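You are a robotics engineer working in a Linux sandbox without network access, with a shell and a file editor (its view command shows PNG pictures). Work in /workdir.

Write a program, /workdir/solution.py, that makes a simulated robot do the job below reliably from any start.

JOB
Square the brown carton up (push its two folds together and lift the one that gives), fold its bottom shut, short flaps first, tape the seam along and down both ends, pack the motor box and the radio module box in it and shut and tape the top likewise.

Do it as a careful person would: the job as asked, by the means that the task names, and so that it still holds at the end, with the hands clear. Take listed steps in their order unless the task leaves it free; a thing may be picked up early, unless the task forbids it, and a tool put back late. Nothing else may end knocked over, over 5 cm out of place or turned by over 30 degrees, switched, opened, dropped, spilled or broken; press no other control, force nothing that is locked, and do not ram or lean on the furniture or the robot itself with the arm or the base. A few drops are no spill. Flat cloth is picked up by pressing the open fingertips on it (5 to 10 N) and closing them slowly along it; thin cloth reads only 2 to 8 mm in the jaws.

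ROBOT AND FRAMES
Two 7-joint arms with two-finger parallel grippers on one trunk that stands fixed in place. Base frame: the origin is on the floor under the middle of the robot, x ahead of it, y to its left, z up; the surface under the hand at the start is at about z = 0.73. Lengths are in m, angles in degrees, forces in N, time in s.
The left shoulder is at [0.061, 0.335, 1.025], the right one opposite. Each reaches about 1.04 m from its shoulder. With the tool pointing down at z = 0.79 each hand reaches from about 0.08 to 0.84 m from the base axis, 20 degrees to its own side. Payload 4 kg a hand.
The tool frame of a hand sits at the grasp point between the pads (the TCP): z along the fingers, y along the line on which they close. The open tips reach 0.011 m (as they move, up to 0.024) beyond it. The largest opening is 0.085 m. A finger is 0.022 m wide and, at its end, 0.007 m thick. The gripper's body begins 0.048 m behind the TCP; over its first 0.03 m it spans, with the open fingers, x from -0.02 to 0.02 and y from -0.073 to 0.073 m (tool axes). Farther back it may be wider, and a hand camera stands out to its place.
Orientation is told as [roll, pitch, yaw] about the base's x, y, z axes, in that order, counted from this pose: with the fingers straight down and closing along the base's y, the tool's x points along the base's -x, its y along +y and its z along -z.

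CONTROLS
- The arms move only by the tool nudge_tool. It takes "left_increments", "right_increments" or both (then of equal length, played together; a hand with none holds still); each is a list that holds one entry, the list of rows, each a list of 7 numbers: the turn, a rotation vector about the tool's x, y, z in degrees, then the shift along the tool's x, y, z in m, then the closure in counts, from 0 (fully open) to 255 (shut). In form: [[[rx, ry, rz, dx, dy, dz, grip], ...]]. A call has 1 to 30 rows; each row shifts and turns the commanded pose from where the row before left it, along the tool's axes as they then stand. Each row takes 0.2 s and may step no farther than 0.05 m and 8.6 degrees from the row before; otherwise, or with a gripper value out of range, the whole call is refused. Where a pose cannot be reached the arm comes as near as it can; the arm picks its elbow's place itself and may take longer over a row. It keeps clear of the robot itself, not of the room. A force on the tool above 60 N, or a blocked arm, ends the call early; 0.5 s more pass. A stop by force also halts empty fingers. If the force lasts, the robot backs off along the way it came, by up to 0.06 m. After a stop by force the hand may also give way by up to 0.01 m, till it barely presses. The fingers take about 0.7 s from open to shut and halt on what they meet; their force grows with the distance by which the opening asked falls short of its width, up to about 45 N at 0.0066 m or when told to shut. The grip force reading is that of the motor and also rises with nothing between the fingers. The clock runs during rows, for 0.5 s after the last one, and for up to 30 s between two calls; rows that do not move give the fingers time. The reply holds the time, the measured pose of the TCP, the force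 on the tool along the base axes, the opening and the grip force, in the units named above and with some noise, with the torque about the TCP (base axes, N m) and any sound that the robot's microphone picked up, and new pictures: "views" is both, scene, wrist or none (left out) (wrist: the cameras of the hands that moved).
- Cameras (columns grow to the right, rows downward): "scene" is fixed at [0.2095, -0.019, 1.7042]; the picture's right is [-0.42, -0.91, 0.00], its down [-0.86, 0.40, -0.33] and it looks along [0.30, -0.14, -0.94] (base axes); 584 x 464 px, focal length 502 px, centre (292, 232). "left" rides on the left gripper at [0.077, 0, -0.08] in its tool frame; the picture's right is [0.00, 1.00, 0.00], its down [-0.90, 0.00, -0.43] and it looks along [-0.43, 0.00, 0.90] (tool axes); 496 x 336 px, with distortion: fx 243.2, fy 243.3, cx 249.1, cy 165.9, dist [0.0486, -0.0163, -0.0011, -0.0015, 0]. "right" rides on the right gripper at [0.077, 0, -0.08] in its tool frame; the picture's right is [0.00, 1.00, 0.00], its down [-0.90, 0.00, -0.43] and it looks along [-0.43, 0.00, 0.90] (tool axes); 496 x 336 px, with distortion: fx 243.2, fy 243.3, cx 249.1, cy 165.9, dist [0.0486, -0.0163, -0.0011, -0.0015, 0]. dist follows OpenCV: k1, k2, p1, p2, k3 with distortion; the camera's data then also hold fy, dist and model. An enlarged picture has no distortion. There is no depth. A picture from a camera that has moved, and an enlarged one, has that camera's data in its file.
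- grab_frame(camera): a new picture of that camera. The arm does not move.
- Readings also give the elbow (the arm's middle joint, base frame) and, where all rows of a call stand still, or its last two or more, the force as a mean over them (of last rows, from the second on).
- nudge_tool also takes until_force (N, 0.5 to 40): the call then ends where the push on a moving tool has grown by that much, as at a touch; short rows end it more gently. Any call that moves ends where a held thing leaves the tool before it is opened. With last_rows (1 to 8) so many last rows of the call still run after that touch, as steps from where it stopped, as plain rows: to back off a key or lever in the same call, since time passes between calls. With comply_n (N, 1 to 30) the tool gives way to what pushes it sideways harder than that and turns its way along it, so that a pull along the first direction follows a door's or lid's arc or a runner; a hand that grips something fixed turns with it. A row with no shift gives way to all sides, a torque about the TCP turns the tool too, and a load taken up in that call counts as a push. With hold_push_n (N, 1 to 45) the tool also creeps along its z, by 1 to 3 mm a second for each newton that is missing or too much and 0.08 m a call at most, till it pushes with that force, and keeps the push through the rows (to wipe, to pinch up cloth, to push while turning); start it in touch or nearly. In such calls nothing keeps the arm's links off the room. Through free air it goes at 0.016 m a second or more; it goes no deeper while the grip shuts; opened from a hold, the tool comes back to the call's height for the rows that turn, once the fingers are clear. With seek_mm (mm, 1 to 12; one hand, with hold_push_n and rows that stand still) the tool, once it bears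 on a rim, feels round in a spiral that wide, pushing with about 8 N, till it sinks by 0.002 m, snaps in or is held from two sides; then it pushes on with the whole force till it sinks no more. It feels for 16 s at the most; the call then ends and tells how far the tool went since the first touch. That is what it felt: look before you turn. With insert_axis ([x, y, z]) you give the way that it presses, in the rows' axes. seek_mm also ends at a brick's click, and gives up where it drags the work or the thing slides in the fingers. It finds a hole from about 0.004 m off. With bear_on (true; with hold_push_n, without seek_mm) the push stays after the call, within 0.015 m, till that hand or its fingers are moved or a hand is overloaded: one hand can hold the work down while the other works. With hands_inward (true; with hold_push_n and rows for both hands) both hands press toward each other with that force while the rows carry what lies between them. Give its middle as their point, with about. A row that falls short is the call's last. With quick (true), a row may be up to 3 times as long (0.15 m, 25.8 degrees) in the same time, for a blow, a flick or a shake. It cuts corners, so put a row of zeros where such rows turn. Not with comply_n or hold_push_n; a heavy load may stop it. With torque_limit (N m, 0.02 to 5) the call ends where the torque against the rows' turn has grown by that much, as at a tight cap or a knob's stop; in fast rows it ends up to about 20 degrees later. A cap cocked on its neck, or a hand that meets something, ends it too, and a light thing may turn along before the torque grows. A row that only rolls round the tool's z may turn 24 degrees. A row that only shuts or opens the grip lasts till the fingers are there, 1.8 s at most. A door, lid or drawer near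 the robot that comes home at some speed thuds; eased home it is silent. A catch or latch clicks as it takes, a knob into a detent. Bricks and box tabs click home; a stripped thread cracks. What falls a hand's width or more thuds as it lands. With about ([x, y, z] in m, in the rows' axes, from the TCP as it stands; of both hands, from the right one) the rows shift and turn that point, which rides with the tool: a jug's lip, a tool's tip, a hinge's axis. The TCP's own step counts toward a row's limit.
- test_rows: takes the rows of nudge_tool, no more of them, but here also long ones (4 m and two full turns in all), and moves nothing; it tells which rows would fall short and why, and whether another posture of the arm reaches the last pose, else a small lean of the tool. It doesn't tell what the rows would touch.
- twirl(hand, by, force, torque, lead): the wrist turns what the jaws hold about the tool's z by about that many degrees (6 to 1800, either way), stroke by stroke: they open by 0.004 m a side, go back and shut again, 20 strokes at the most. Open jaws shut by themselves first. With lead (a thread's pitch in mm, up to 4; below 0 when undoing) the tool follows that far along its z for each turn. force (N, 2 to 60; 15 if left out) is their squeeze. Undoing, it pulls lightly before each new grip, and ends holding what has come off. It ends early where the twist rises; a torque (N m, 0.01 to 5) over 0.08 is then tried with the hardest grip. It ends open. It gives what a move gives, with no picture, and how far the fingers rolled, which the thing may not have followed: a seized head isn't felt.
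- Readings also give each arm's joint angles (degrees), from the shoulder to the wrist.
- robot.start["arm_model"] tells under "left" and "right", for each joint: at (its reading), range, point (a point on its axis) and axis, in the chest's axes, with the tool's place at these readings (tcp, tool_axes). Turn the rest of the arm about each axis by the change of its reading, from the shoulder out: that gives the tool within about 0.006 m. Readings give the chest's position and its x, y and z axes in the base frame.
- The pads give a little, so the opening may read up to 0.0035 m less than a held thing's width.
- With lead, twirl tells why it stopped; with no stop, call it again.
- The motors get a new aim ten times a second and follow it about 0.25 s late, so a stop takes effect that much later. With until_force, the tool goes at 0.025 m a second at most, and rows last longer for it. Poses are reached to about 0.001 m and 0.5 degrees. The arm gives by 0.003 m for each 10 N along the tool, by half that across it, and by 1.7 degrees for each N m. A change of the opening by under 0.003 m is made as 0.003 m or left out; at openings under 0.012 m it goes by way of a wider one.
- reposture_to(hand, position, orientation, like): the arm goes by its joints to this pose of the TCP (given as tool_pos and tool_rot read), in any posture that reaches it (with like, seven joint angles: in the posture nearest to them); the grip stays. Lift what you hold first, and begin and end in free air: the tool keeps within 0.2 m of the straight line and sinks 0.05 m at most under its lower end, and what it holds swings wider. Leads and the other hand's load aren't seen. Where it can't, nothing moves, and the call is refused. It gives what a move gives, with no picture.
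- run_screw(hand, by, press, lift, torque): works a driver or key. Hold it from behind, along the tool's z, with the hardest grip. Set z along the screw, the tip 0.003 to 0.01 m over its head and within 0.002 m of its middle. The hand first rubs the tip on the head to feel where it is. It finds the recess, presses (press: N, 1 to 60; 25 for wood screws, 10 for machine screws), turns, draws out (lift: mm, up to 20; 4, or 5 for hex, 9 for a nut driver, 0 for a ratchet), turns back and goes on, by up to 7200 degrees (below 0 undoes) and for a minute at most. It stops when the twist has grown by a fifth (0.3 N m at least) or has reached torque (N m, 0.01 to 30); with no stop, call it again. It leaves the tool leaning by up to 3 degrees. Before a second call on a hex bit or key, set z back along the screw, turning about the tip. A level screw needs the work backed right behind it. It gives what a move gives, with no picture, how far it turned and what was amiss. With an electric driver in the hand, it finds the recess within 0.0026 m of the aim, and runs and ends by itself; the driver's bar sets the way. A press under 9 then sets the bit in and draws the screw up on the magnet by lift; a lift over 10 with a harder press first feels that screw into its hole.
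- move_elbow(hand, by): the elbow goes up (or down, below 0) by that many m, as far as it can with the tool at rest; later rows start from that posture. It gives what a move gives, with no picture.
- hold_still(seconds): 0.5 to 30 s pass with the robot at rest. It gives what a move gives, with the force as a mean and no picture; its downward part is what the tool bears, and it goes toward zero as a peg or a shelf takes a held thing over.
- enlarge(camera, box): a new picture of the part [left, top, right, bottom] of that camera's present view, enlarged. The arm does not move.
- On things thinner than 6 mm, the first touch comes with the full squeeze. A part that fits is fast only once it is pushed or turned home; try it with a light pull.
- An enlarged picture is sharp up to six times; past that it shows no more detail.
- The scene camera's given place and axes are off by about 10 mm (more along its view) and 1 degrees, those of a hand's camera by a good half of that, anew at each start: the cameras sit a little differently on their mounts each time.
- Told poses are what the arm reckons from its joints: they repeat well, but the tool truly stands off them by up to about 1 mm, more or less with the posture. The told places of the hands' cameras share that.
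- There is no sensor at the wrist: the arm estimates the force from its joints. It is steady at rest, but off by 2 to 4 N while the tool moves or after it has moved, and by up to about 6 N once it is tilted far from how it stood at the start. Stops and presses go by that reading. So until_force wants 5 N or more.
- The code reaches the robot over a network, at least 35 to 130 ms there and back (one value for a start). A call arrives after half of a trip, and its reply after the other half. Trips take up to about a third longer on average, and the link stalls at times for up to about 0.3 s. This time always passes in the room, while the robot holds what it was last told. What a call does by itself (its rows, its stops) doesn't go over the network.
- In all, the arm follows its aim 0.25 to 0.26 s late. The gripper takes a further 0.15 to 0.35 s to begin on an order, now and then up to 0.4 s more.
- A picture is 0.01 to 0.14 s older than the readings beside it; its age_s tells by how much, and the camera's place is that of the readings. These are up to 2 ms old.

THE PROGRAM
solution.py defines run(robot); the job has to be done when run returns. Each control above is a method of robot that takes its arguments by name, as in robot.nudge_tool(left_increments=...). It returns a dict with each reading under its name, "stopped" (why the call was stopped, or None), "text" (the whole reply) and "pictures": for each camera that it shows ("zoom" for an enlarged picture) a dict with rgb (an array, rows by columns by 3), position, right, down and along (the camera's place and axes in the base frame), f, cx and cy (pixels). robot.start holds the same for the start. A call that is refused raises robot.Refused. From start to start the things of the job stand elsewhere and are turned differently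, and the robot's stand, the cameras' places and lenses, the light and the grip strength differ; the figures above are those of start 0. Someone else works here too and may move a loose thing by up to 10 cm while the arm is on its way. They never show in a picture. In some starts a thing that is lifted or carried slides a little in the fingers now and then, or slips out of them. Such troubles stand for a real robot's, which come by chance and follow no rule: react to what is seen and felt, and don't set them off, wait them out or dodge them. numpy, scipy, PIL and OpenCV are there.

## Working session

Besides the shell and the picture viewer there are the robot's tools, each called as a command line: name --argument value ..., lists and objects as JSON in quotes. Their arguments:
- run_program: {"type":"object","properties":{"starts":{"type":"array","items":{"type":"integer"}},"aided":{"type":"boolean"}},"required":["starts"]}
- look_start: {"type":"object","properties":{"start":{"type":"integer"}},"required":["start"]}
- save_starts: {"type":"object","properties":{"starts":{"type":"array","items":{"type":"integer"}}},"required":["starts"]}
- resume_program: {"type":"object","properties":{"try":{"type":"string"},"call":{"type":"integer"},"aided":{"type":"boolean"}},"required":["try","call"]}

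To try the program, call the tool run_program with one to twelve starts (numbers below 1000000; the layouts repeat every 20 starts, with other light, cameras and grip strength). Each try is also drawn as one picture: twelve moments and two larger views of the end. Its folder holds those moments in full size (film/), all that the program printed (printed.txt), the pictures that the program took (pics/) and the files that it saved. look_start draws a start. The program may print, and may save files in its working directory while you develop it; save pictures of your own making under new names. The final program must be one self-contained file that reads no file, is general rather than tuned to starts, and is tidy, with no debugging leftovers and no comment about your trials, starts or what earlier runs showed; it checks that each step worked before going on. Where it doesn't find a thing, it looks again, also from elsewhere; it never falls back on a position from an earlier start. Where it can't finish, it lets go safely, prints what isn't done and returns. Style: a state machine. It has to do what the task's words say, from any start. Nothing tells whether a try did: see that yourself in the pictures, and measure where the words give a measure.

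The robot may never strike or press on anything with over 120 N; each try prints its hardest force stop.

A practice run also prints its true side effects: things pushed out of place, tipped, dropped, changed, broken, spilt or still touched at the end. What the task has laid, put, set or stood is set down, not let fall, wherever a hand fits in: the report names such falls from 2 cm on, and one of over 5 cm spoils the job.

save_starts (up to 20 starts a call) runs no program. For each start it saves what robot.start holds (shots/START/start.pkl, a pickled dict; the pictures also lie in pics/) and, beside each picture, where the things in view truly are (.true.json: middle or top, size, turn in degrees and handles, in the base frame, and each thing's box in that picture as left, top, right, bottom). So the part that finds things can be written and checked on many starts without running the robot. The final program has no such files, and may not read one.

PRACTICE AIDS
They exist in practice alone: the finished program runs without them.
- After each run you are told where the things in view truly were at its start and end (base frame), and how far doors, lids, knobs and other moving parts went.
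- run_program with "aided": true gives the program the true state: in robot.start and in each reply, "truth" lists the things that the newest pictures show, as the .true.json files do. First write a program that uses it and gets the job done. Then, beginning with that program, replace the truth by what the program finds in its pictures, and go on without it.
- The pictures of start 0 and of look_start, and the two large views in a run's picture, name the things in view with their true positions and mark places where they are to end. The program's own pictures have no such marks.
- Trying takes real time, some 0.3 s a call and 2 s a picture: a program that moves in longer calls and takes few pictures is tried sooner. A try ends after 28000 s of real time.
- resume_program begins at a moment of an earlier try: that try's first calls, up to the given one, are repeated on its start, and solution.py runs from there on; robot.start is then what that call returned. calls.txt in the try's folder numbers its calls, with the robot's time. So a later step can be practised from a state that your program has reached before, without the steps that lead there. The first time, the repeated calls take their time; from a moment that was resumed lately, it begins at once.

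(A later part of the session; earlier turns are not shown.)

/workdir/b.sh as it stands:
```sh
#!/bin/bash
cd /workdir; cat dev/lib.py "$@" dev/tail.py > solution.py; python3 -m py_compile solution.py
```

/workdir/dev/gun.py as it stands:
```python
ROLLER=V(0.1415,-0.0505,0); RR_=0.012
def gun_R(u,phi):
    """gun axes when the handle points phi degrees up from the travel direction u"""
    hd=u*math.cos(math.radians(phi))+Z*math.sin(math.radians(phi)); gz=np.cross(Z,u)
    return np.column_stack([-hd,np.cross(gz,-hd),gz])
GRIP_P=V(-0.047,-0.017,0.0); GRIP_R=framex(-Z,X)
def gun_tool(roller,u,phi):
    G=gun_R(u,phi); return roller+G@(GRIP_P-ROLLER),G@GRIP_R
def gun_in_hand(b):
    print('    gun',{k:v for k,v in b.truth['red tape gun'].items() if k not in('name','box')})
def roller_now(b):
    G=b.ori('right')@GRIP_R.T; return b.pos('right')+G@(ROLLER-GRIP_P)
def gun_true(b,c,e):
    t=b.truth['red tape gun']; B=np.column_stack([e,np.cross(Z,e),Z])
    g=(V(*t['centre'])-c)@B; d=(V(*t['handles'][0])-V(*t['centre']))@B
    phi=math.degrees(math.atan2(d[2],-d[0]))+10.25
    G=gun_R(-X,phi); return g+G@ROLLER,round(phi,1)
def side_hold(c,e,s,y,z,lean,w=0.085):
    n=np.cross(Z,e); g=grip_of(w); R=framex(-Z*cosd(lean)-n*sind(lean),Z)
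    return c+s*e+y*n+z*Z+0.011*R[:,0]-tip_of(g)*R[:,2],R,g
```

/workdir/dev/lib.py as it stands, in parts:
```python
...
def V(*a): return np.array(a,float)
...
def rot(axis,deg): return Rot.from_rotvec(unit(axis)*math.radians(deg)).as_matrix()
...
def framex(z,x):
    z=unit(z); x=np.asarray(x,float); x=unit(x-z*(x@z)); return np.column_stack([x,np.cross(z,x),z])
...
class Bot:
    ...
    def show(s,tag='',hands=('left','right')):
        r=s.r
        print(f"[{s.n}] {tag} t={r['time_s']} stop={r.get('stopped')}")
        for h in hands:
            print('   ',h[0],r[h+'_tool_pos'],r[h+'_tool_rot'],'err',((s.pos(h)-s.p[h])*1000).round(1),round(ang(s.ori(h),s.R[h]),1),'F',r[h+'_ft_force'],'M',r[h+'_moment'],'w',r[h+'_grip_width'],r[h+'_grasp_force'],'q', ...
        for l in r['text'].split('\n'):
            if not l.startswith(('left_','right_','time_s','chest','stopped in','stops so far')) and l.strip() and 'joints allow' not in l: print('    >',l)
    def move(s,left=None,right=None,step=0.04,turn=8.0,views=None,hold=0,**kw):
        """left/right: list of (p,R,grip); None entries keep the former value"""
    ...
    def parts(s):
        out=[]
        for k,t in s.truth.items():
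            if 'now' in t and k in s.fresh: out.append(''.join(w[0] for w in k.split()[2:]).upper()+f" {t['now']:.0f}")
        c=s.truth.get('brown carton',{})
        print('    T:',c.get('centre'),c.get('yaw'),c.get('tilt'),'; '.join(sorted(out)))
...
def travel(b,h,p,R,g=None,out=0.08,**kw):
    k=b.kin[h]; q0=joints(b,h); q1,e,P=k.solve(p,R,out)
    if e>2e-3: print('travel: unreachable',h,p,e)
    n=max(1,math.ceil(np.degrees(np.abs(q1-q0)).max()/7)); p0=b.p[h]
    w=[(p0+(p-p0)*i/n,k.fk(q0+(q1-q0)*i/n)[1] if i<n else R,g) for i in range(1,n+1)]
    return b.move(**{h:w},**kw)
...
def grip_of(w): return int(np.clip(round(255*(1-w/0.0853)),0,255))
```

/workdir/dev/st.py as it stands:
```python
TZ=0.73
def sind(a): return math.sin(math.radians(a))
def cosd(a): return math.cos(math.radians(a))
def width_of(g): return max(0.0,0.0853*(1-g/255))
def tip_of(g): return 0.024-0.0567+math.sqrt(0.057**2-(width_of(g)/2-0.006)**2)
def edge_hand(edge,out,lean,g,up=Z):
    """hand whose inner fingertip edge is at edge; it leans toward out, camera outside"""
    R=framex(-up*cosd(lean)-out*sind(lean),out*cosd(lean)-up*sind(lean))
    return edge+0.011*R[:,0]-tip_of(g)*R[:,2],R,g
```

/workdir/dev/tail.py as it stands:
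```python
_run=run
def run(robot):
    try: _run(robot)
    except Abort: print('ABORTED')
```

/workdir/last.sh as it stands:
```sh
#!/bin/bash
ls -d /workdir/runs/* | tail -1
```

View /workdir/view/m.png

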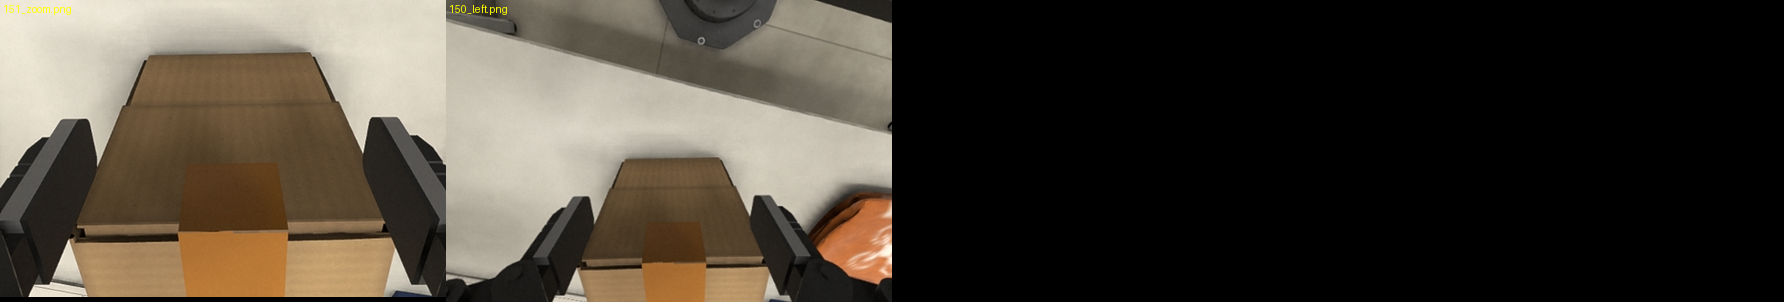

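```bash
cd /workdir; cat dev/layouts.py; python3 dev/layouts.py; for f in e4 e5 e9; do echo "### $f"; cat dev/$f.py; done
```

```text
import json,glob,numpy as np
def layout(s):
    T={}
    for f in glob.glob(f'/workdir/shots/{s}/pics/*.true.json'):
        for t in json.load(open(f))['things']: T[t['name']]=t
    return T
if __name__=='__main__':
    import cv2
    names=set()
    ims=[]
    for s in range(20):
        T=layout(s); names|=set(T)
        o=[]
        im=np.full((300,420,3),255,np.uint8)
        def px(p): return (int((0.65-p[1])*280),int((1.1-p[0])*280))
        def rect(c,sx,sy,yaw,col):
            u=np.array([np.cos(np.radians(yaw)),np.sin(np.radians(yaw))]); v=np.array([-u[1],u[0]])
            P=[px(np.array(c[:2])+a*sx/2*u+b*sy/2*v) for a,b in((1,1),(1,-1),(-1,-1),(-1,1))]
            cv2.polylines(im,[np.array(P)],True,col,1); return P
        for k,col in(('brown carton',(0,100,160)),('motor box',(255,0,0)),('radio module box',(0,160,0)),('red tape gun',(0,0,255)),('folded orange t-shirt',(0,140,255)),('carton leaflet',(0,0,0))):
            t=T.get(k)
            if not t: o.append(' '*19); continue
            c=np.array(t['centre']); y=t['yaw']; o.append('%5.2f %5.2f %5.0f |'%(c[0],c[1],y))
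            if k=='brown carton':
                u=np.array([np.cos(np.radians(y)),np.sin(np.radians(y)),0]); rect(c+0.07*u,0.34,0.236,y,col); cv2.circle(im,px(c-0.1*u),3,col,-1)
            else: rect(c,t['size'][0],t['size'][1],y,col)
        ts=T.get('folded orange t-shirt')
        if ts:
            cv2.line(im,px((ts['centre'][0]-0.19,0.6)),px((ts['centre'][0]-0.19,-0.8)),(150,150,150)); cv2.line(im,px((0.1,ts['centre'][1]-1.06)),px((1,ts['centre'][1]-1.06)),(150,150,150))
        for y in(0.335,-0.335): cv2.circle(im,px((0.061,y)),6,(90,90,90),-1)
        cv2.putText(im,str(s),(5,20),0,0.7,(0,0,0),2); cv2.rectangle(im,(0,0),(419,299),(200,200,200)); ims.append(im)
        print('%2d'%s,' '.join(o))
    print(names)
    cv2.imwrite('/workdir/view/layouts.png',np.vstack([np.hstack(ims[i:i+4]) for i in range(0,20,4)]))
 0  0.42 -0.20   -88 |  0.50  0.08    68 |  0.69  0.03    99 |  0.51 -0.63     0 |  0.49  0.27   -89 |  0.83 -0.28   -94 |
 1  0.31 -0.16   -69 |  0.54  0.14   -90 |  0.47 -0.01   156 |  0.39 -0.53    20 |  0.39  0.32   -91 |  0.72 -0.25   -97 |
 2  0.48 -0.20   -78 |  0.49  0.17   149 |  0.51  0.01   150 |  0.54 -0.50     3 |  0.54  0.37   -89 |                    
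 3  0.36 -0.21   -60 |  0.37  0.03   178 |  0.47  0.05    82 |  0.48 -0.52    22 |  0.39  0.32   -91 |  0.72 -0.11  -100 |
 4  0.51 -0.19  -113 |  0.40  0.01   140 |  0.57  0.04   -52 |  0.49 -0.53    -4 |  0.44  0.32   -91 |  0.79 -0.29   -84 |
 5  0.50 -0.12   -77 |  0.60  0.22    98 |  0.47  0.08    -9 |  0.46 -0.48    23 |  0.44  0.42   -91 |  0.74 -0.12   -80 |
 6  0.48 -0.09  -132 |  0.32  0.11    63 |  0.48  0.12   143 |  0.46 -0.43    30 |  0.39  0.42   -91 |  0.77 -0.16   -88 |
 7  0.33 -0.10   -97 |  0.46  0.11    70 |  0.31  0.10  -174 |  0.52 -0.49    -7 |  0.39  0.42   -91 |  0.65 -0.13   -89 |
 8  0.37 -0.29   -56 |  0.31 -0.01   163 |  0.47  0.04   114 |  0.52 -0.65    -4 |                      0.73 -0.20   -93 |
 9  0.47  0.04   -99 |  0.57  0.20   -92 |  0.46  0.26  -168 |                      0.54  0.47   -91 |                    
10  0.63 -0.10   -99 |  0.38 -0.08   176 |  0.59  0.09   -52 |  0.60 -0.58    27 |  0.49  0.32   -91 |  0.87 -0.20   -91 |
11  0.54 -0.21  -121 |  0.46  0.01   136 |  0.45  0.13     0 |  0.49 -0.56   -16 |  0.49  0.32   -89 |  0.82 -0.30   -94 |
12  0.49 -0.12    15 |  0.57  0.10    -5 |  0.50  0.21   140 |  0.53 -0.37    16 |  0.49  0.42   -91 |                    
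13  0.48 -0.02     7 |  0.35  0.13  -154 |  0.46  0.15  -137 |  0.49 -0.43    21 |  0.49  0.37   -89 |  0.82 -0.13  -101 |
14  0.41 -0.03   -89 |  0.32  0.13   152 |  0.43  0.23    63 |                      0.44  0.47   -91 |  0.74  0.06   -79 |
15  0.60 -0.10  -112 |  0.48  0.13  -107 |  0.42 -0.07    -8 |                      0.54  0.32   -91 |                    
16  0.42 -0.01   -79 |  0.42  0.27    26 |  0.57  0.18  -102 |  0.53 -0.34     6 |  0.44  0.47   -89 |  0.79 -0.02   -87 |
17  0.47 -0.10  -104 |  0.60  0.11   134 |  0.65 -0.07   104 |  0.58 -0.44    10 |  0.49  0.37   -91 |                    
18  0.36 -0.32   -69 |  0.43 -0.10    27 |  0.55  0.05   142 |  0.56 -0.62    15 |  0.39  0.27   -89 |                    
19  0.49 -0.16   -91 |  0.57  0.09  -132 |  0.39  0.05     6 |  0.52 -0.48    10 |  0.49  0.37   -91 |  0.83 -0.26   -92 |
{'motor box', 'brown carton front top flap', 'folded orange t-shirt', 'brown carton left bottom flap', 'brown carton left wall', 'brown carton back bottom flap', 'radio module box', 'brown carton back wall', 'carton leaflet', 'red tape gun', 'brown carton left top flap', 'brown carton front bottom flap', 'brown carton', 'brown carton inside', 'brown carton back top flap', 'brown carton right top flap', 'brown carton right bottom flap'}
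### e4
def T(b,n): return b.truth[n]
def run(robot):
    b=Bot(robot)
    ts=V(*T(b,'folded orange t-shirt')['centre']); m=T(b,'motor box'); c=V(*m['centre'])
    yaw=(m['yaw']-135)%90+135
    travel(b,'left',V(c[0],c[1],0.9),down(yaw),0); b.show('over')
    b.move(left=[(V(c[0],c[1],0.758),),(None,None,grip_of(0.05))],hold=2); b.show('grip')
    pk=V(ts[0]+0.2,ts[1]-0.05,0.758)
    b.move(left=[(V(c[0],c[1],0.85),),(pk+0.09*Z,down(180)),(pk+0.01*Z,)])
    b.move(left=[(pk,),(None,None,0)],step=0.004,hold=2); b.move(left=(pk+0.12*Z,),views='scene'); b.show('parked')
    t=T(b,'brown carton'); c=V(*t['centre']); c[2]=TZ; u=rot(Z,t['yaw'])@X
    top=TZ+0.008+0.024
    travel(b,'left',c-0.03*u+0.12*Z,down(180),255); travel(b,'right',c+0.17*u+0.12*Z,down(90),255); b.show('over carton')
    L=c-0.03*u;Rr=c+0.17*u
    def at(p,z): return (V(p[0],p[1],z),)
    b.move(left=at(L,top+0.01),right=at(Rr,top+0.01))
    b.move(left=at(L,top-0.004),right=at(Rr,top-0.004),step=0.002,hold=3); b.show('press')
    c2=V(0.46,ts[1]-0.3,TZ); u2=-Y
    b.move(left=at(c2-0.03*u2,top-0.004),right=at(c2+0.17*u2,top-0.004),step=0.01,hold=3,views='scene'); b.show('drag'); b.parts()
    b.move(left=at(c2-0.03*u2,top+0.05),right=at(c2+0.17*u2,top+0.05),views='scene'); b.show('up'); b.parts()
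### e5
def run(robot):
    b=Bot(robot); b.g={'left':255,'right':255}
    u=rot(Z,-91)@X; v=np.cross(Z,u)
    c=V(0.461,-0.034,0.73); A0=c-0.1*u; C=c+0.24*u; B=c+0.1*u+0.0035*Z
    I=np.interp; w=0.04; gl=grip_of(w); lam=20
    def left(a,back=0.0):
        z=-Z*cosd(lam)+u*sind(lam); n=u*cosd(lam)+Z*sind(lam)
        K=B+0.2*(-u*cosd(a)+Z*sind(a))+0.0035*(-u*sind(a)-Z*cosd(a))*(a>0)
        top=0.007+0.2*sind(a)
        zO=TZ+top+I(a,[0,10,45,80,110],[0.0105,0.008,-0.002,-0.004,-0.002])-w*sind(lam)
        pre=I(a,[0,1,2,6,10,20,30,50,70],[2,14,20,20,14,8,5,3,2])/1000
        sl=min(math.tan(math.radians(lam)),1/math.tan(math.radians(max(a,1))))
        PO=K+u*(max(0,K[2]-zO)*sl+pre-back); PO[2]=zO
        return PO+w/2*n-tip_of(gl)*z,framex(z,v),gl
    def right(a,back=0.0):
        pre=I(a,[0,1,2,6,10,20,30,50,70],[2,14,20,20,14,8,5,3,2])/1000
        lr=I(a,[40,85],[0,24]); h=0.002+0.022*sind(lr)
        e=C+Z*h+u*(I(a,[0,90],[0,0.0035])-pre+back-(h-0.0035)*cosd(a)/max(sind(a),0.5)*(a>40))
        return edge_hand(e,u,lr,110)
    def go(al,both=True,**k):
        r=b.move(left=[left(a) for a in al],right=[right(a) for a in al] if both else None,hold=3,views='scene',**k); b.show('a=%s'%al[-1],('left','right') if both else ('left',)); b.parts()
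    l,r=left(0,0.014),right(0,0.014)
    b.move(left=[(l[0]+0.04*Z,)+l[1:],l],right=[(r[0]+0.04*Z,)+r[1:],r],step=0.02); b.show('down')
    go([0],step=0.003)
    go([0.3,0.6,1,1.5,2,3,4,5,6]); go([7,8,9,10,12,14,16,18,20])
    go(np.arange(22,61,2))
    go(np.arange(62,89,2))
    r=right(88,0.02); b.move(right=[r,(r[0]+0.1*Z+0.05*u,),(r[0]+0.15*Z+0.2*u,down(90))],views='scene',hold=2); b.show('right away'); b.parts()
    for al in(np.arange(90,111,2),np.arange(112,131,2),np.arange(131,140,1),np.arange(138,119,-2),np.arange(118,99,-2),np.arange(98,89,-2)): go(al,False)
    b.move(left=(b.p['left']+0.05*Z,),step=0.005,hold=5,views='scene'); b.show('up'); b.parts()
### e9
def run(robot):
    b=Bot(robot); b.g={'left':0,'right':0}
    c=V(0.458,-0.1785,0.833); hw=0.0735-0.005
    e=rot(Z,15)@X; n=np.cross(Z,e); c1=V(0.49,-0.06,0.905); c2=V(0.49,-0.06,0.849)
    b.move(**path([pinch(c+0.05*Z,hw,-30),pinch(c1,hw,-30),pinch(c1,hw,60)]+[pinch(c1,hw,60,rot(Z,k)@Y) for k in(3,6,9,12,15)]),step=0.015,turn=5)
    b.move(**pinch(c2+0.01*Z,hw,60,n),step=0.01)
    b.move(**pinch(c2,hw,60,n),step=0.002,hold=3); b.move(**pinch(c2,hw+0.011,60,n),step=0.002)
    b.move(**path([pinch(c2+0.03*Z,hw+0.03,30,n),pinch(c2+0.16*Z,hw+0.1,0,n)]),step=0.02,views='scene'); b.parts()
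    c=V(*b.truth['brown carton inside']['top']); print(c,b.truth['brown carton inside']['yaw'])
    short_flaps(b,c,e,0.8935)
    long_flaps(b,c,e,0.8975)
    b.move(right=(b.p['right']+V(0,-0.1,0.05),))
    travel(b,'left',*holder(c,e,-0.04,0.98,0.07))
    b.move(left=holder(c,e,-0.04,0.94,0.07),step=0.01)
    b.move(left=holder(c,e,-0.04,0.91,0.055),step=0.005)
    for z in(0.9,0.895,0.89,0.885):
        b.move(left=holder(c,e,-0.04,z,0.055),step=0.003,hold=3,views='scene'); b.show('hold %.3f'%z,['left']); b.parts()
```

View /workdir/view/layouts.png

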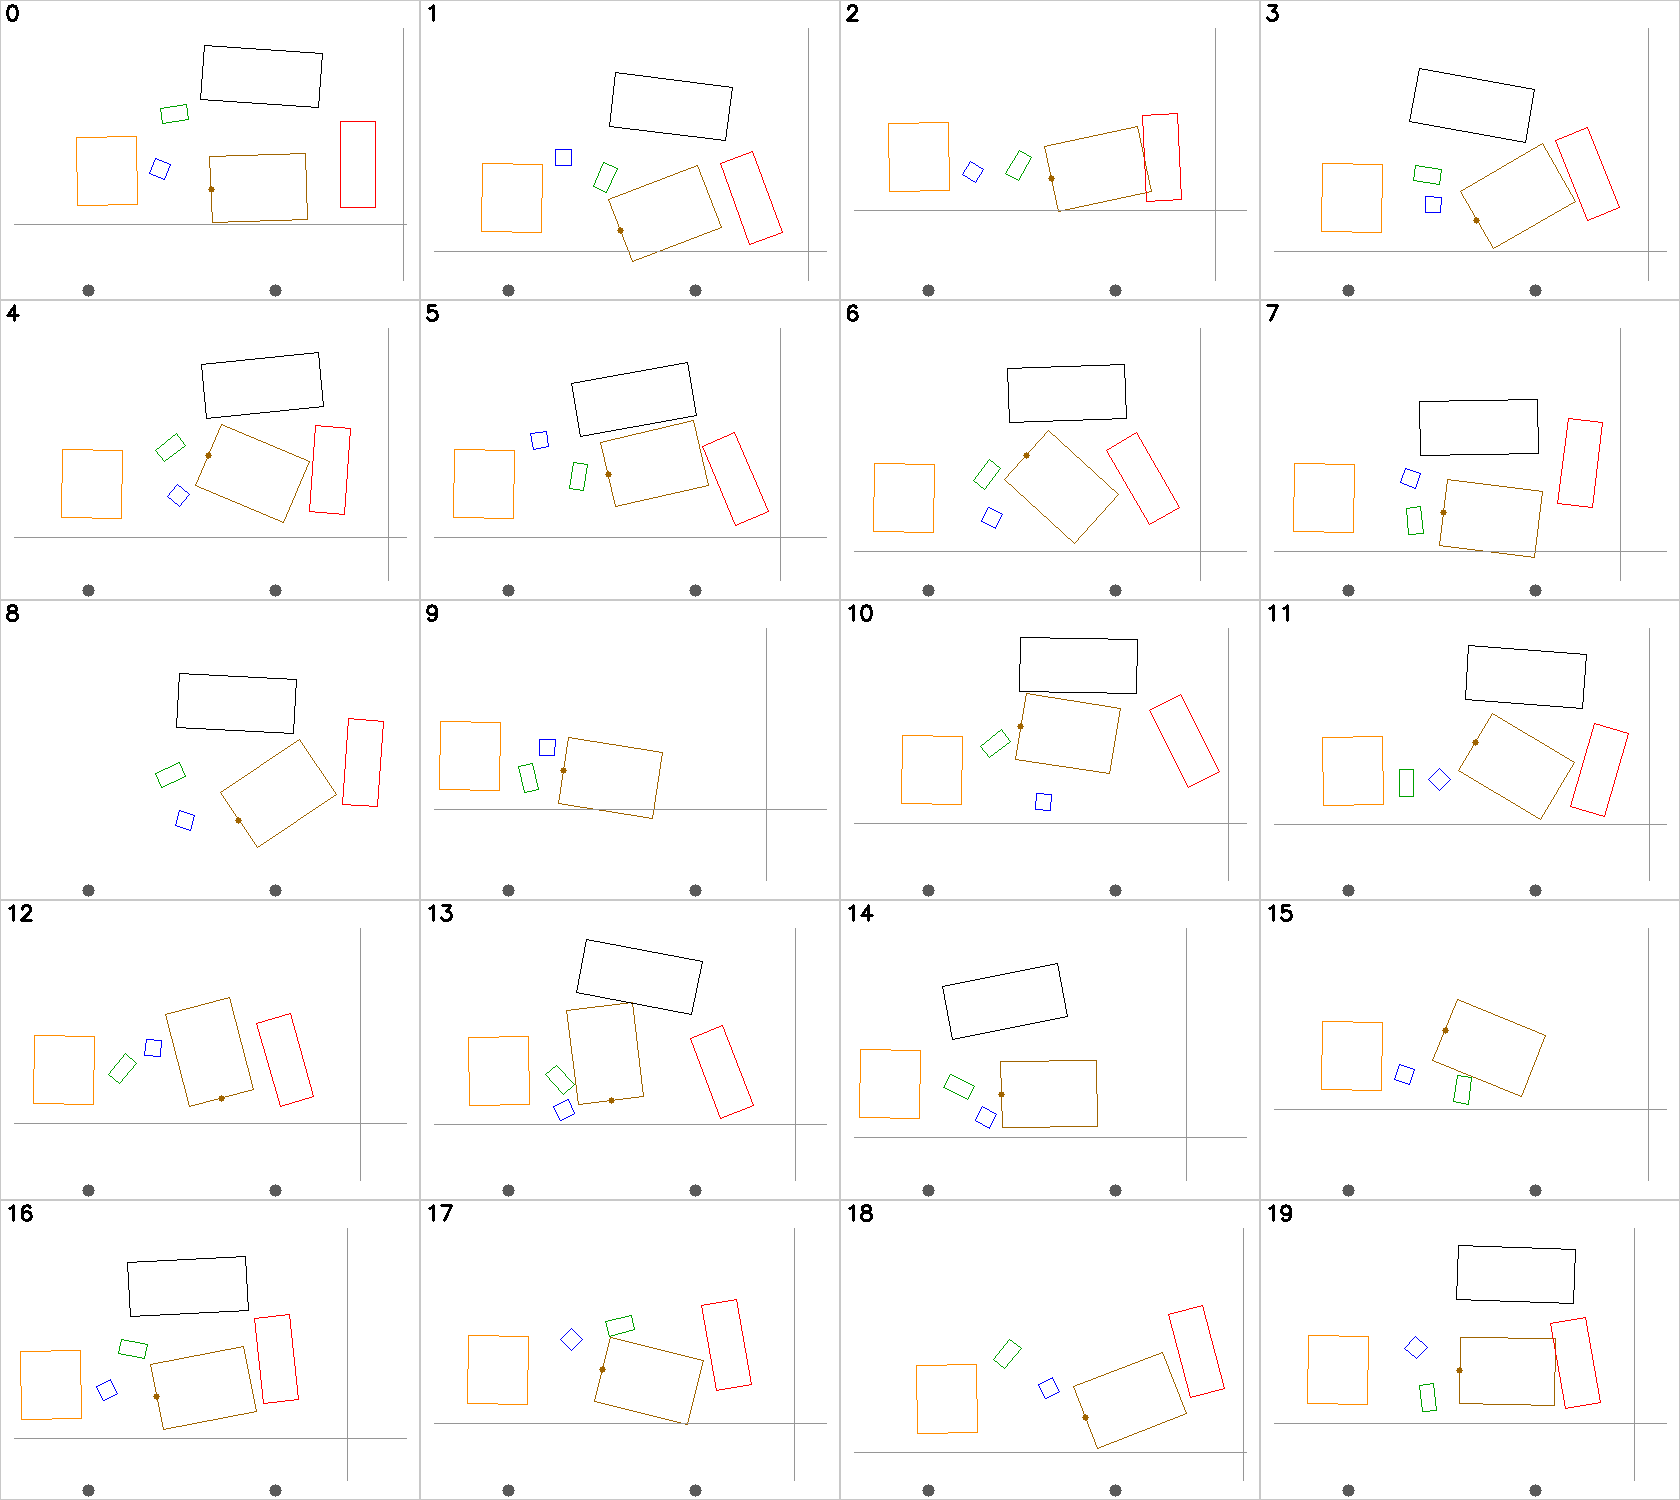

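```bash
cd /workdir; cat > dev/c2.py <<'EOF'
SIDE={'left':1,'right':-1}
I=np.interp
class Car:
    def __init__(s,x,y,yaw,top):
        s.c=V(x,y,top); s.yaw=yaw; s.e=rot(Z,yaw)@X; s.n=np.cross(Z,s.e); s.B=np.column_stack([s.e,s.n,Z])
    def at(s,a,b,z): return s.c+s.B@V(a,b,z)
def touch(P,m,R,g):
    return P+m*(0.011*abs(R[:,0]@m)+(width_of(g)/2+0.007)*abs(R[:,1]@m))-tip_of(g)*R[:,2],R,g
def leaning(out,lean): return framex(-Z*cosd(lean)-out*sind(lean),out)
def flap_point(hinge,out,a,r):
    m=out*cosd(a)+Z*sind(a); return hinge+r*(Z*cosd(a)-out*sind(a))+0.002*m,m
def raised(pose,d): return (pose[0]+d,)+tuple(pose[1:])
def short_pose(k,h,a):
    o=SIDE[h]*k.e; R=rot(o,-I(a,[0,70,130],[22,8,4]))@leaning(o,I(a,[0,60,125],[14,14,8]))
    return touch(*flap_point(k.at(SIDE[h]*0.102,0,-0.0055),o,a,I(a,[60,125],[0.05,0.045])),R,255)
def long_pose(k,h,a,s,r,lean,g):
    o=SIDE[h]*k.n
    return touch(*flap_point(k.at(s,SIDE[h]*0.072,-0.0015),o,a,r),leaning(o,lean),g)
def shut_flaps(b,k):
    def rep(tag): b.show(tag); b.parts()
    for h in SIDE: travel(b,h,*raised(short_pose(k,h,-25),0.05*Z))
    both=lambda al:{h:[short_pose(k,h,a) for a in al] for h in SIDE}
    b.move(**both(np.arange(-25,123,7)),hold=2,views='scene'); rep('short')
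    b.move(**both(np.arange(112,50,-12)))
    b.move(**{h:raised(short_pose(k,h,52),0.07*Z+0.03*SIDE[h]*k.e) for h in SIDE},views='scene'); b.parts()
    b.move(**{h:(b.p[h]+0.14*SIDE[h]*k.n,) for h in SIDE})
    keep=lambda z: touch(k.at(0,0.03,z),Z,leaning(k.n,0),0)
    rp=lambda a: long_pose(k,'right',a,0.03,I(a,[30,80],[0.05,0.04]),30,grip_of(0.04))
    travel(b,'right',*raised(rp(-25),0.06*Z-0.05*k.n))
    travel(b,'left',*keep(0.1))
    b.move(left=[keep(0.04),keep(-0.009)],step=0.008,hold=2,views='scene'); rep('keep')
    b.move(right=[rp(a) for a in np.arange(-25,93,6.5)],hold=2,views='scene'); rep('right long')
    lp=lambda a: long_pose(k,'left',a,-0.06,I(a,[40,90],[0.05,0.072]),I(a,[40,90],[25,0]),grip_of(0.02))
    b.move(left=[keep(0.1),raised(lp(-25),0.06*Z+0.01*k.n)],views='scene'); b.parts()
    b.move(left=[lp(a) for a in np.arange(-25,91,5)]+[raised(lp(90),-0.004*Z)],hold=2,views='scene'); rep('left long')
    b.move(right=raised(rp(90),0.1*Z-0.1*k.n),hold=2,views='scene'); rep('held')
EOF
cat > dev/e14.py <<'EOF'
def run(robot):
    b=Bot(robot); b.g={'left':0,'right':0}
    k=Car(0.489,-0.06,15,0.899)
    shut_flaps(b,k)
EOF
./b.sh dev/st.py dev/gun.py dev/cart.py dev/c2.py dev/e14.py
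```

```text
(no output)
```

resume_program --try "021_start0" --call 38 --aided true

```text
start 0: the program ran to its end; ended at 181 s after 15 calls; force stops 0; side effects: carton right bottom is still touched; picture: runs/031_start0/film.png
truly, at the start (base frame, m): brown carton middle [0.425, -0.204, 0.732], turned -88.0 degrees; motor box middle [0.496, 0.079, 0.75], turned 68.0 degrees; brown carton inside top [0.383, -0.205, 0.803], turned -88.0 degrees; radio module box middle [0.693, 0.027, 0.746], turned 99.0 degrees; brown carton back wall middle [0.429, -0.344, 0.741], turned to 178.0 degrees (shut 90.0, open 0.0); brown carton back top flap middle [0.513, -0.342, 0.741], turned to 0.0 degrees (shut 90.0, open 0.0); brown carton front top flap middle [0.509, -0.202, 0.732], turned to 0.0 degrees (shut 90.0, open 0.0); brown carton back bottom flap middle [0.345, -0.346, 0.741], turned to 0.0 degrees (shut 90.0, open 0.0); brown carton left wall middle [0.424, -0.174, 0.738], turned to 2.0 degrees (shut 90.0, open 0.0); brown carton left top flap middle [0.504, -0.172, 0.738], turned to 0.0 degrees (shut 90.0, open 0.0); folded orange t-shirt middle [0.49, 0.268, 0.761], turned -89.0 degrees; brown carton front bottom flap middle [0.341, -0.206, 0.732], turned to 0.0 degrees (shut 90.0, open 0.0); brown carton left bottom flap middle [0.345, -0.176, 0.738], turned to 0.0 degrees (shut 90.0, open 0.0); carton leaflet middle [0.827, -0.284, 0.863], turned -94.0 degrees; red tape gun middle [0.511, -0.629, 0.759], turned 0.0 degrees
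truly, at the end (base frame, m): brown carton middle [0.459, 0.06, 0.849], turned -161.0 degrees; motor box middle [0.69, 0.218, 0.75], turned 90.0 degrees; brown carton inside top [0.483, -0.008, 0.891], turned -161.0 degrees; radio module box middle [0.693, 0.027, 0.746], turned 99.0 degrees; brown carton right bottom flap middle [0.418, -0.032, 0.895], turned to 87.7 degrees (shut 90.0, open 0.0); brown carton back bottom flap middle [0.501, -0.077, 0.933], turned to 0.2 degrees (shut 90.0, open 0.0); brown carton right wall middle [0.384, -0.043, 0.849], turned to 87.2 degrees (shut 90.0, open 0.0); brown carton back wall middle [0.501, -0.077, 0.849], turned to 92.8 degrees (shut 90.0, open 0.0); brown carton front bottom flap middle [0.459, 0.06, 0.933], turned to 0.6 degrees (shut 90.0, open 0.0); brown carton left bottom flap middle [0.547, 0.016, 0.912], turned to 57.7 degrees (shut 90.0, open 0.0); brown carton right top flap middle [0.384, -0.042, 0.769], turned to 0.1 degrees (shut 90.0, open 0.0); brown carton back top flap middle [0.5, -0.077, 0.765], turned to 0.8 degrees (shut 90.0, open 0.0); brown carton left wall middle [0.576, 0.025, 0.849], turned to 87.2 degrees (shut 90.0, open 0.0); brown carton front top flap middle [0.459, 0.06, 0.765], turned to 0.9 degrees (shut 90.0, open 0.0); brown carton left top flap middle [0.576, 0.025, 0.769], turned to 0.0 degrees (shut 90.0, open 0.0); carton leaflet middle [0.827, -0.284, 0.863], turned -94.0 degrees
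truly, parts that move: brown carton back wall turns from 90 (shut) to 0 (open) degrees: 178 at the start, 89.3 to 178 on the way, 92.8 at the end; brown carton back top flap turns from 90 (shut) to 0 (open) degrees: 0 at the start, -1.7 to 1 on the way, 0.8 at the end; brown carton front top flap turns from 90 (shut) to 0 (open) degrees: 0 at the start, -0.4 to 6.2 on the way, 0.9 at the end; brown carton back bottom flap turns from 90 (shut) to 0 (open) degrees: 0 at the start, 0 to 4.4 on the way, 0.2 at the end; brown carton left wall turns from 90 (shut) to 0 (open) degrees: 2 at the start, 2 to 90.7 on the way, 87.2 at the end; brown carton left top flap turns from 90 (shut) to 0 (open) degrees: 0 at the start, 0 to 0 on the way, 0 at the end; brown carton front bottom flap turns from 90 (shut) to 0 (open) degrees: 0 at the start, 0 to 0.6 on the way, 0.6 at the end; brown carton left bottom flap turns from 90 (shut) to 0 (open) degrees: 0 at the start, 0 to 111.8 on the way, 57.7 at the end
.7 F [-3.5, 0.6, 2.7] M [-0.18, 0.05, 0.18] w 0.0 29.4 q [33, 49, 1, 56, -10, 76, -43]
    r [0.4321, -0.0775, 0.9034] [4.7, -8.3, 14.5] err [2.5 0.4 2.1] 0.2 F [2.0, -0.4, 4.8] M [0.08, -0.16, 0.15] w 0.0 34.5 q [-13, 50, -81, 106, 60, 65, 107]
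    T: [0.472, 0.009, 0.849] -164.0 90 BBF 0; BTF 1; BW 89; FBF 0; FTF -0; LBF 112; LTF 0; LW 91; RBF 119; RTF 0; RW 91
    T: [0.472, 0.01, 0.849] -164.0 90 BBF 0; BTF 1; BW 90; FBF 0; FTF 0; LBF 58; LTF 0; LW 90; RBF 62; RTF 0; RW 90
[11] keep t=165.7 stop=None
    l [0.4817, -0.0323, 0.9033] [-0.1, -0.4, -75.0] err [ 0.5 -1.3  2.3] 0.4 F [-0.7, 2.3, 3.5] M [-0.21, -0.16, 0.29] w 0.0851 0.8 q [51, 40, 20, 75, -14, 65, -134]
    r [0.5618, -0.2123, 1.0166] [0.0, -29.9, 105.1] err [ 0.8  0.4 -0.3] 0.1 F [0.3, 1.0, 0.5] M [-0.19, -0.17, -0.07] w 0.0399 0.0 q [-17, 37, -26, 70, -13, 81, -77]
    T: [0.472, 0.011, 0.849] -164.0 90 BBF 0; BTF 1; BW 90; FBF 0; FTF 0; LBF 92; LTF 0; LW 90; RBF 92; RTF 0; RW 90
[12] right long t=170.7 stop=None
    l [0.4817, -0.0315, 0.9026] [-0.1, -0.3, -75.0] err [ 0.5 -0.5  1.6] 0.3 F [-1.2, 3.1, 2.6] M [-0.16, -0.16, 0.13] w 0.0851 1.0 q [51, 40, 20, 76, -14, 65, -134]
    r [0.5309, -0.0947, 0.9259] [0.0, -29.9, 105.2] err [ 1.8 -0.9  2.5] 0.2 F [1.6, -2.9, 3.3] M [0.01, -0.2, 0.34] w 0.0399 0.7 q [-6, 40, -27, 84, -14, 59, -82]
    T: [0.457, 0.055, 0.849] -160.0 90 BBF 4; BTF -2; BW 93; FBF 0; FTF 6; LBF 93; LTF 0; LW 87; RBF 93; RTF 0; RW 87
    T: [0.455, 0.059, 0.849] -160.0 90 BBF 2; BTF -1; BW 92; FBF 0; FTF 2; LBF 58; LTF 0; LW 88; RBF 62; RTF 0; RW 88
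[14] left long t=179.6 stop=None
    l [0.432, -0.077, 0.9206] [0.1, -0.4, -74.7] err [ 1.  -1.5  0.9] 0.5 F [1.3, 0.9, 1.6] M [-0.08, 0.06, 0.12] w 0.0211 0.2 q [60, 39, 23, 75, -15, 67, -141]
    r [0.5296, -0.093, 0.924] [0.0, -29.9, 105.1] err [0.5 0.8 0.6] 0.1 F [0.0, 0.2, -0.7] M [0.13, -0.15, 0.02] w 0.0399 0.2 q [-6, 40, -27, 84, -14, 59, -82]
    T: [0.459, 0.06, 0.849] -161.0 90 BBF 0; BTF 1; BW 93; FBF 1; FTF 1; LBF 58; LTF 0; LW 87; RBF 88; RTF 0; RW 87
[15] held t=181.4 stop=None
    l [0.4318, -0.077, 0.9207] [0.1, -0.4, -74.7] err [ 0.8 -1.5  1. ] 0.5 F [0.5, 0.8, 1.5] M [-0.07, 0.08, 0.13] w 0.0211 0.1 q [60, 39, 23, 75, -15, 67, -141]
    r [0.5558, -0.1905, 1.0252] [0.0, -29.9, 105.1] err [0.7 0.1 0.7] 0.1 F [-0.4, 0.0, -0.5] M [0.08, -0.17, -0.3] w 0.0399 0.1 q [-15, 36, -26, 70, -14, 80, -79]
    T: [0.459, 0.06, 0.849] -161.0 90 BBF 0; BTF 1; BW 93; FBF 1; FTF 1; LBF 58; LTF 0; LW 87; RBF 88; RTF 0; RW 87
```

```bash
cd /workdir; tail -16 runs/031_start0/calls.txt | head -12 | tr '\n' ';'; python3 - <<'EOF'
s=open('dev/c2.py').read()
s=s.replace("I(a,[30,80],[0.05,0.04]),30","I(a,[0,45,80],[0.064,0.045,0.04]),30")
s=s.replace("keep(-0.009)","keep(-0.024)")
s=s.replace("    b.move(right=[rp(a) for a in np.arange(-25,93,6.5)],hold=2,views='scene'); rep('right long')","""    for al in((-25,-15,-5,0,5),(10,15),(20,25,30),np.arange(35,61,5),np.arange(66,92,5)):
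        b.move(right=[rp(a) for a in al],hold=2,views='scene'); rep('right long %d'%al[-1])""")
open('dev/c2.py','w').write(s)
EOF
./b.sh dev/st.py dev/gun.py dev/cart.py dev/c2.py dev/e14.py
```

```text
38 119.7 s nudge_tool;39 124.1 s nudge_tool;40 130.8 s nudge_tool;41 134.2 s nudge_tool;42 139.9 s nudge_tool;43 141.8 s nudge_tool;44 142.8 s nudge_tool;45 144.5 s nudge_tool;46 151.1 s nudge_tool;47 157.4 s nudge_tool;48 161.6 s nudge_tool;49 165.7 s nudge_tool;
```

resume_program --try "021_start0" --call 38 --aided true

```text
start 0: the program ran to its end; ended at 187 s after 19 calls; force stops 0; side effects: carton front bottom is still touched; picture: runs/032_start0/film.png
truly, at the start (base frame, m): brown carton middle [0.425, -0.204, 0.732], turned -88.0 degrees; motor box middle [0.496, 0.079, 0.75], turned 68.0 degrees; brown carton inside top [0.383, -0.205, 0.803], turned -88.0 degrees; radio module box middle [0.693, 0.027, 0.746], turned 99.0 degrees; brown carton back wall middle [0.429, -0.344, 0.741], turned to 178.0 degrees (shut 90.0, open 0.0); brown carton back top flap middle [0.513, -0.342, 0.741], turned to 0.0 degrees (shut 90.0, open 0.0); brown carton front top flap middle [0.509, -0.202, 0.732], turned to 0.0 degrees (shut 90.0, open 0.0); brown carton back bottom flap middle [0.345, -0.346, 0.741], turned to 0.0 degrees (shut 90.0, open 0.0); brown carton left wall middle [0.424, -0.174, 0.738], turned to 2.0 degrees (shut 90.0, open 0.0); brown carton left top flap middle [0.504, -0.172, 0.738], turned to 0.0 degrees (shut 90.0, open 0.0); folded orange t-shirt middle [0.49, 0.268, 0.761], turned -89.0 degrees; brown carton front bottom flap middle [0.341, -0.206, 0.732], turned to 0.0 degrees (shut 90.0, open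 0.0); brown carton left bottom flap middle [0.345, -0.176, 0.738], turned to 0.0 degrees (shut 90.0, open 0.0); carton leaflet middle [0.827, -0.284, 0.863], turned -94.0 degrees; red tape gun middle [0.511, -0.629, 0.759], turned 0.0 degrees
truly, at the end (base frame, m): brown carton middle [0.47, -0.007, 0.849], turned -155.0 degrees; motor box middle [0.69, 0.218, 0.75], turned 90.0 degrees; radio module box middle [0.693, 0.027, 0.746], turned 99.0 degrees; brown carton right bottom flap middle [0.437, -0.102, 0.893], turned to 89.6 degrees (shut 90.0, open 0.0); brown carton front bottom flap middle [0.484, -0.039, 0.898], turned to 89.0 degrees (shut 90.0, open 0.0); brown carton back bottom flap middle [0.512, -0.115, 0.92], turned to 49.1 degrees (shut 90.0, open 0.0); brown carton right wall middle [0.404, -0.116, 0.849], turned to 87.2 degrees (shut 90.0, open 0.0); brown carton left bottom flap middle [0.556, -0.044, 0.893], turned to 89.6 degrees (shut 90.0, open 0.0); brown carton back wall middle [0.524, -0.14, 0.849], turned to 92.8 degrees (shut 90.0, open 0.0); brown carton right top flap middle [0.404, -0.116, 0.769], turned to 0.1 degrees (shut 90.0, open 0.0); brown carton front top flap middle [0.469, -0.007, 0.765], turned to -0.1 degrees (shut 90.0, open 0.0); brown carton left wall middle [0.589, -0.031, 0.849], turned to 87.2 degrees (shut 90.0, open 0.0); brown carton back top flap middle [0.523, -0.138, 0.765], turned to 3.0 degrees (shut 90.0, open 0.0); brown carton left top flap middle [0.589, -0.031, 0.769], turned to 0.0 degrees (shut 90.0, open 0.0); carton leaflet middle [0.827, -0.284, 0.863], turned -94.0 degrees; folded orange t-shirt middle [0.489, 0.27, 0.761], turned -90.0 degrees
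truly, parts that move: brown carton back wall turns from 90 (shut) to 0 (open) degrees: 178 at the start, 88.9 to 178 on the way, 92.8 at the end; brown carton back top flap turns from 90 (shut) to 0 (open) degrees: 0 at the start, -0.9 to 3.1 on the way, 3 at the end; brown carton front top flap turns from 90 (shut) to 0 (open) degrees: 0 at the start, -0.4 to 3.7 on the way, -0.1 at the end; brown carton back bottom flap turns from 90 (shut) to 0 (open) degrees: 0 at the start, 0 to 86.1 on the way, 49.1 at the end; brown carton left wall turns from 90 (shut) to 0 (open) degrees: 2 at the start, 2 to 91.1 on the way, 87.2 at the end; brown carton left top flap turns from 90 (shut) to 0 (open) degrees: 0 at the start, 0 to 0 on the way, 0 at the end; brown carton front bottom flap turns from 90 (shut) to 0 (open) degrees: 0 at the start, 0 to 89 on the way, 89 at the end; brown carton left bottom flap turns from 90 (shut) to 0 (open) degrees: 0 at the start, 0 to 111.5 on the way, 89.6 at the end
l [0.4813, -0.0304, 0.888] [-0.1, -0.1, -75.0] err [0.1 0.6 2. ] 0.1 F [0.1, 2.6, 4.4] M [-0.14, 0.02, -0.09] w 0.0851 1.6 q [51, 41, 20, 77, -15, 63, -134]
    r [0.5351, -0.1149, 0.9673] [0.0, -30.2, 105.3] err [ 0.5 -0.8  2.1] 0.4 F [1.2, -3.6, 5.4] M [0.38, -0.19, 0.12] w 0.0399 1.0 q [-9, 37, -28, 80, -14, 66, -82]
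    T: [0.474, 0.016, 0.849] -164.0 90 BBF 23; BTF -1; BW 90; FBF 0; FTF 4; LBF 106; LTF 0; LW 90; RBF 110; RTF 0; RW 90
[15] right long 60 t=173.8 stop=None
    l [0.4815, -0.0315, 0.8876] [-0.1, -0.2, -75.0] err [ 0.3 -0.5  1.6] 0.2 F [0.8, 1.5, 4.1] M [-0.15, 0.02, -0.08] w 0.0851 1.5 q [51, 41, 20, 77, -15, 63, -134]
    r [0.5303, -0.0967, 0.9438] [0.0, -30.4, 105.4] err [0.1 1.1 3.6] 0.6 F [0.7, -1.8, 7.1] M [0.35, -0.02, 0.04] w 0.0399 0.9 q [-7, 39, -27, 83, -15, 62, -82]
    T: [0.474, 0.016, 0.849] -164.0 90 BBF 53; BTF -0; BW 90; FBF 0; FTF 3; LBF 106; LTF 0; LW 90; RBF 110; RTF 0; RW 90
[16] right long 91 t=176.0 stop=None
    l [0.4819, -0.0327, 0.8881] [-0.1, -0.3, -75.0] err [ 0.7 -1.7  2.1] 0.3 F [1.6, -0.5, 3.9] M [-0.16, -0.01, -0.04] w 0.0851 1.0 q [51, 41, 20, 77, -15, 63, -134]
    r [0.5286, -0.0909, 0.9288] [-0.2, -30.4, 105.5] err [-0.5  3.   4.8] 0.6 F [-0.4, 2.6, 9.3] M [-0.07, 0.03, 0.05] w 0.0399 0.7 q [-6, 39, -27, 84, -15, 59, -82]
    T: [0.475, 0.014, 0.849] -164.0 90 BBF 79; BTF 1; BW 90; FBF 0; FTF 2; LBF 106; LTF 0; LW 90; RBF 109; RTF 0; RW 90
    T: [0.475, 0.013, 0.849] -164.0 90 BBF 80; BTF 1; BW 90; FBF 0; FTF 1; LBF 89; LTF 0; LW 90; RBF 89; RTF 0; RW 90
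[18] left long t=185.0 stop=None
    l [0.4316, -0.0761, 0.9235] [0.1, -0.5, -74.7] err [ 0.6 -0.6  3.8] 0.6 F [-0.3, 4.0, 4.8] M [-0.27, 0.02, 0.07] w 0.0201 0.2 q [60, 38, 23, 75, -15, 67, -141]
    r [0.5298, -0.0943, 0.9261] [0.0, -30.0, 105.3] err [ 0.7 -0.4  2.1] 0.3 F [0.8, -1.6, 4.8] M [-0.16, -0.01, -0.02] w 0.0399 0.5 q [-6, 40, -27, 84, -14, 59, -82]
    T: [0.469, -0.005, 0.849] -155.0 90 BBF 86; BTF 3; BW 93; FBF 89; FTF 0; LBF 90; LTF 0; LW 87; RBF 90; RTF 0; RW 87
[19] held t=186.9 stop=None
    l [0.4318, -0.0773, 0.9232] [0.1, -0.6, -74.7] err [ 0.8 -1.8  3.5] 0.7 F [-0.5, 3.2, 4.9] M [-0.45, 0.05, 0.07] w 0.0201 0.1 q [60, 39, 23, 75, -15, 67, -141]
    r [0.5552, -0.1901, 1.0245] [0.0, -30.2, 105.2] err [ 0.1  0.5 -0. ] 0.3 F [-0.5, 0.3, 0.7] M [-0.05, -0.04, -0.26] w 0.0399 0.1 q [-16, 36, -27, 71, -14, 80, -79]
    T: [0.47, -0.007, 0.849] -155.0 90 BBF 49; BTF 3; BW 93; FBF 89; FTF -0; LBF 90; LTF 0; LW 87; RBF 90; RTF 0; RW 87
```

```bash
cd /workdir; sed -n '6,24p' $(./last.sh)/printed.txt | cut -c1-150
```

```text
[11] keep t=166.0 stop=None
    l [0.4819, -0.0321, 0.889] [-0.1, -0.3, -75.0] err [ 0.7 -1.1  3. ] 0.3 F [1.3, -0.1, 4.7] M [-0.16, -0.01, -0.09] w 0.0851 1.6 q [51, 41, 20, 77,
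    r [0.563, -0.2177, 1.029] [0.0, -30.4, 105.1] err [ 0.5  0.7 -0.5] 0.4 F [0.0, -0.5, 0.5] M [-0.02, -0.28, -0.1] w 0.0399 0.0 q [-17, 37, -26, 68,
    T: [0.475, 0.012, 0.849] -164.0 90 BBF 0; BTF 0; BW 90; FBF 0; FTF 0; LBF 105; LTF 0; LW 90; RBF 108; RTF 0; RW 90
[12] right long 5 t=168.3 stop=None
    l [0.4818, -0.0314, 0.8888] [-0.1, -0.2, -75.0] err [ 0.6 -0.4  2.8] 0.2 F [0.5, 1.7, 5.2] M [-0.16, 0.0, -0.1] w 0.0851 1.2 q [51, 41, 20, 77, -1
    r [0.5411, -0.1374, 0.9798] [0.0, -30.2, 105.3] err [0.1 0.7 0.2] 0.4 F [0.1, -2.0, 1.3] M [0.33, -0.46, 0.04] w 0.0399 0.5 q [-11, 37, -28, 78, -
    T: [0.475, 0.013, 0.849] -164.0 90 BBF 3; BTF 0; BW 90; FBF 0; FTF 1; LBF 105; LTF 0; LW 90; RBF 109; RTF 0; RW 90
[13] right long 15 t=169.7 stop=None
    l [0.4817, -0.0309, 0.8884] [-0.1, -0.1, -75.0] err [0.5 0.1 2.4] 0.1 F [0.1, 2.5, 5.2] M [-0.15, 0.01, -0.11] w 0.0851 1.2 q [51, 41, 20, 77, -15
    r [0.5385, -0.1282, 0.9766] [0.0, -30.2, 105.3] err [ 0.4 -0.8  1.4] 0.4 F [1.7, -2.6, 3.6] M [0.22, -0.3, 0.24] w 0.0399 0.5 q [-10, 37, -28, 79,
    T: [0.475, 0.013, 0.849] -164.0 90 BBF 11; BTF -0; BW 90; FBF 0; FTF 1; LBF 106; LTF 0; LW 90; RBF 109; RTF 0; RW 90
[14] right long 30 t=171.4 stop=None
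    l [0.4813, -0.0304, 0.888] [-0.1, -0.1, -75.0] err [0.1 0.6 2. ] 0.1 F [0.1, 2.6, 4.4] M [-0.14, 0.02, -0.09] w 0.0851 1.6 q [51, 41, 20, 77, -15,
    r [0.5351, -0.1149, 0.9673] [0.0, -30.2, 105.3] err [ 0.5 -0.8  2.1] 0.4 F [1.2, -3.6, 5.4] M [0.38, -0.19, 0.12] w 0.0399 1.0 q [-9, 37, -28, 80,
    T: [0.474, 0.016, 0.849] -164.0 90 BBF 23; BTF -1; BW 90; FBF 0; FTF 4; LBF 106; LTF 0; LW 90; RBF 110; RTF 0; RW 90
[15] right long 60 t=173.8 stop=None
    l [0.4815, -0.0315, 0.8876] [-0.1, -0.2, -75.0] err [ 0.3 -0.5  1.6] 0.2 F [0.8, 1.5, 4.1] M [-0.15, 0.02, -0.08] w 0.0851 1.5 q [51, 41, 20, 77, 
    r [0.5303, -0.0967, 0.9438] [0.0, -30.4, 105.4] err [0.1 1.1 3.6] 0.6 F [0.7, -1.8, 7.1] M [0.35, -0.02, 0.04] w 0.0399 0.9 q [-7, 39, -27, 83, -1
```

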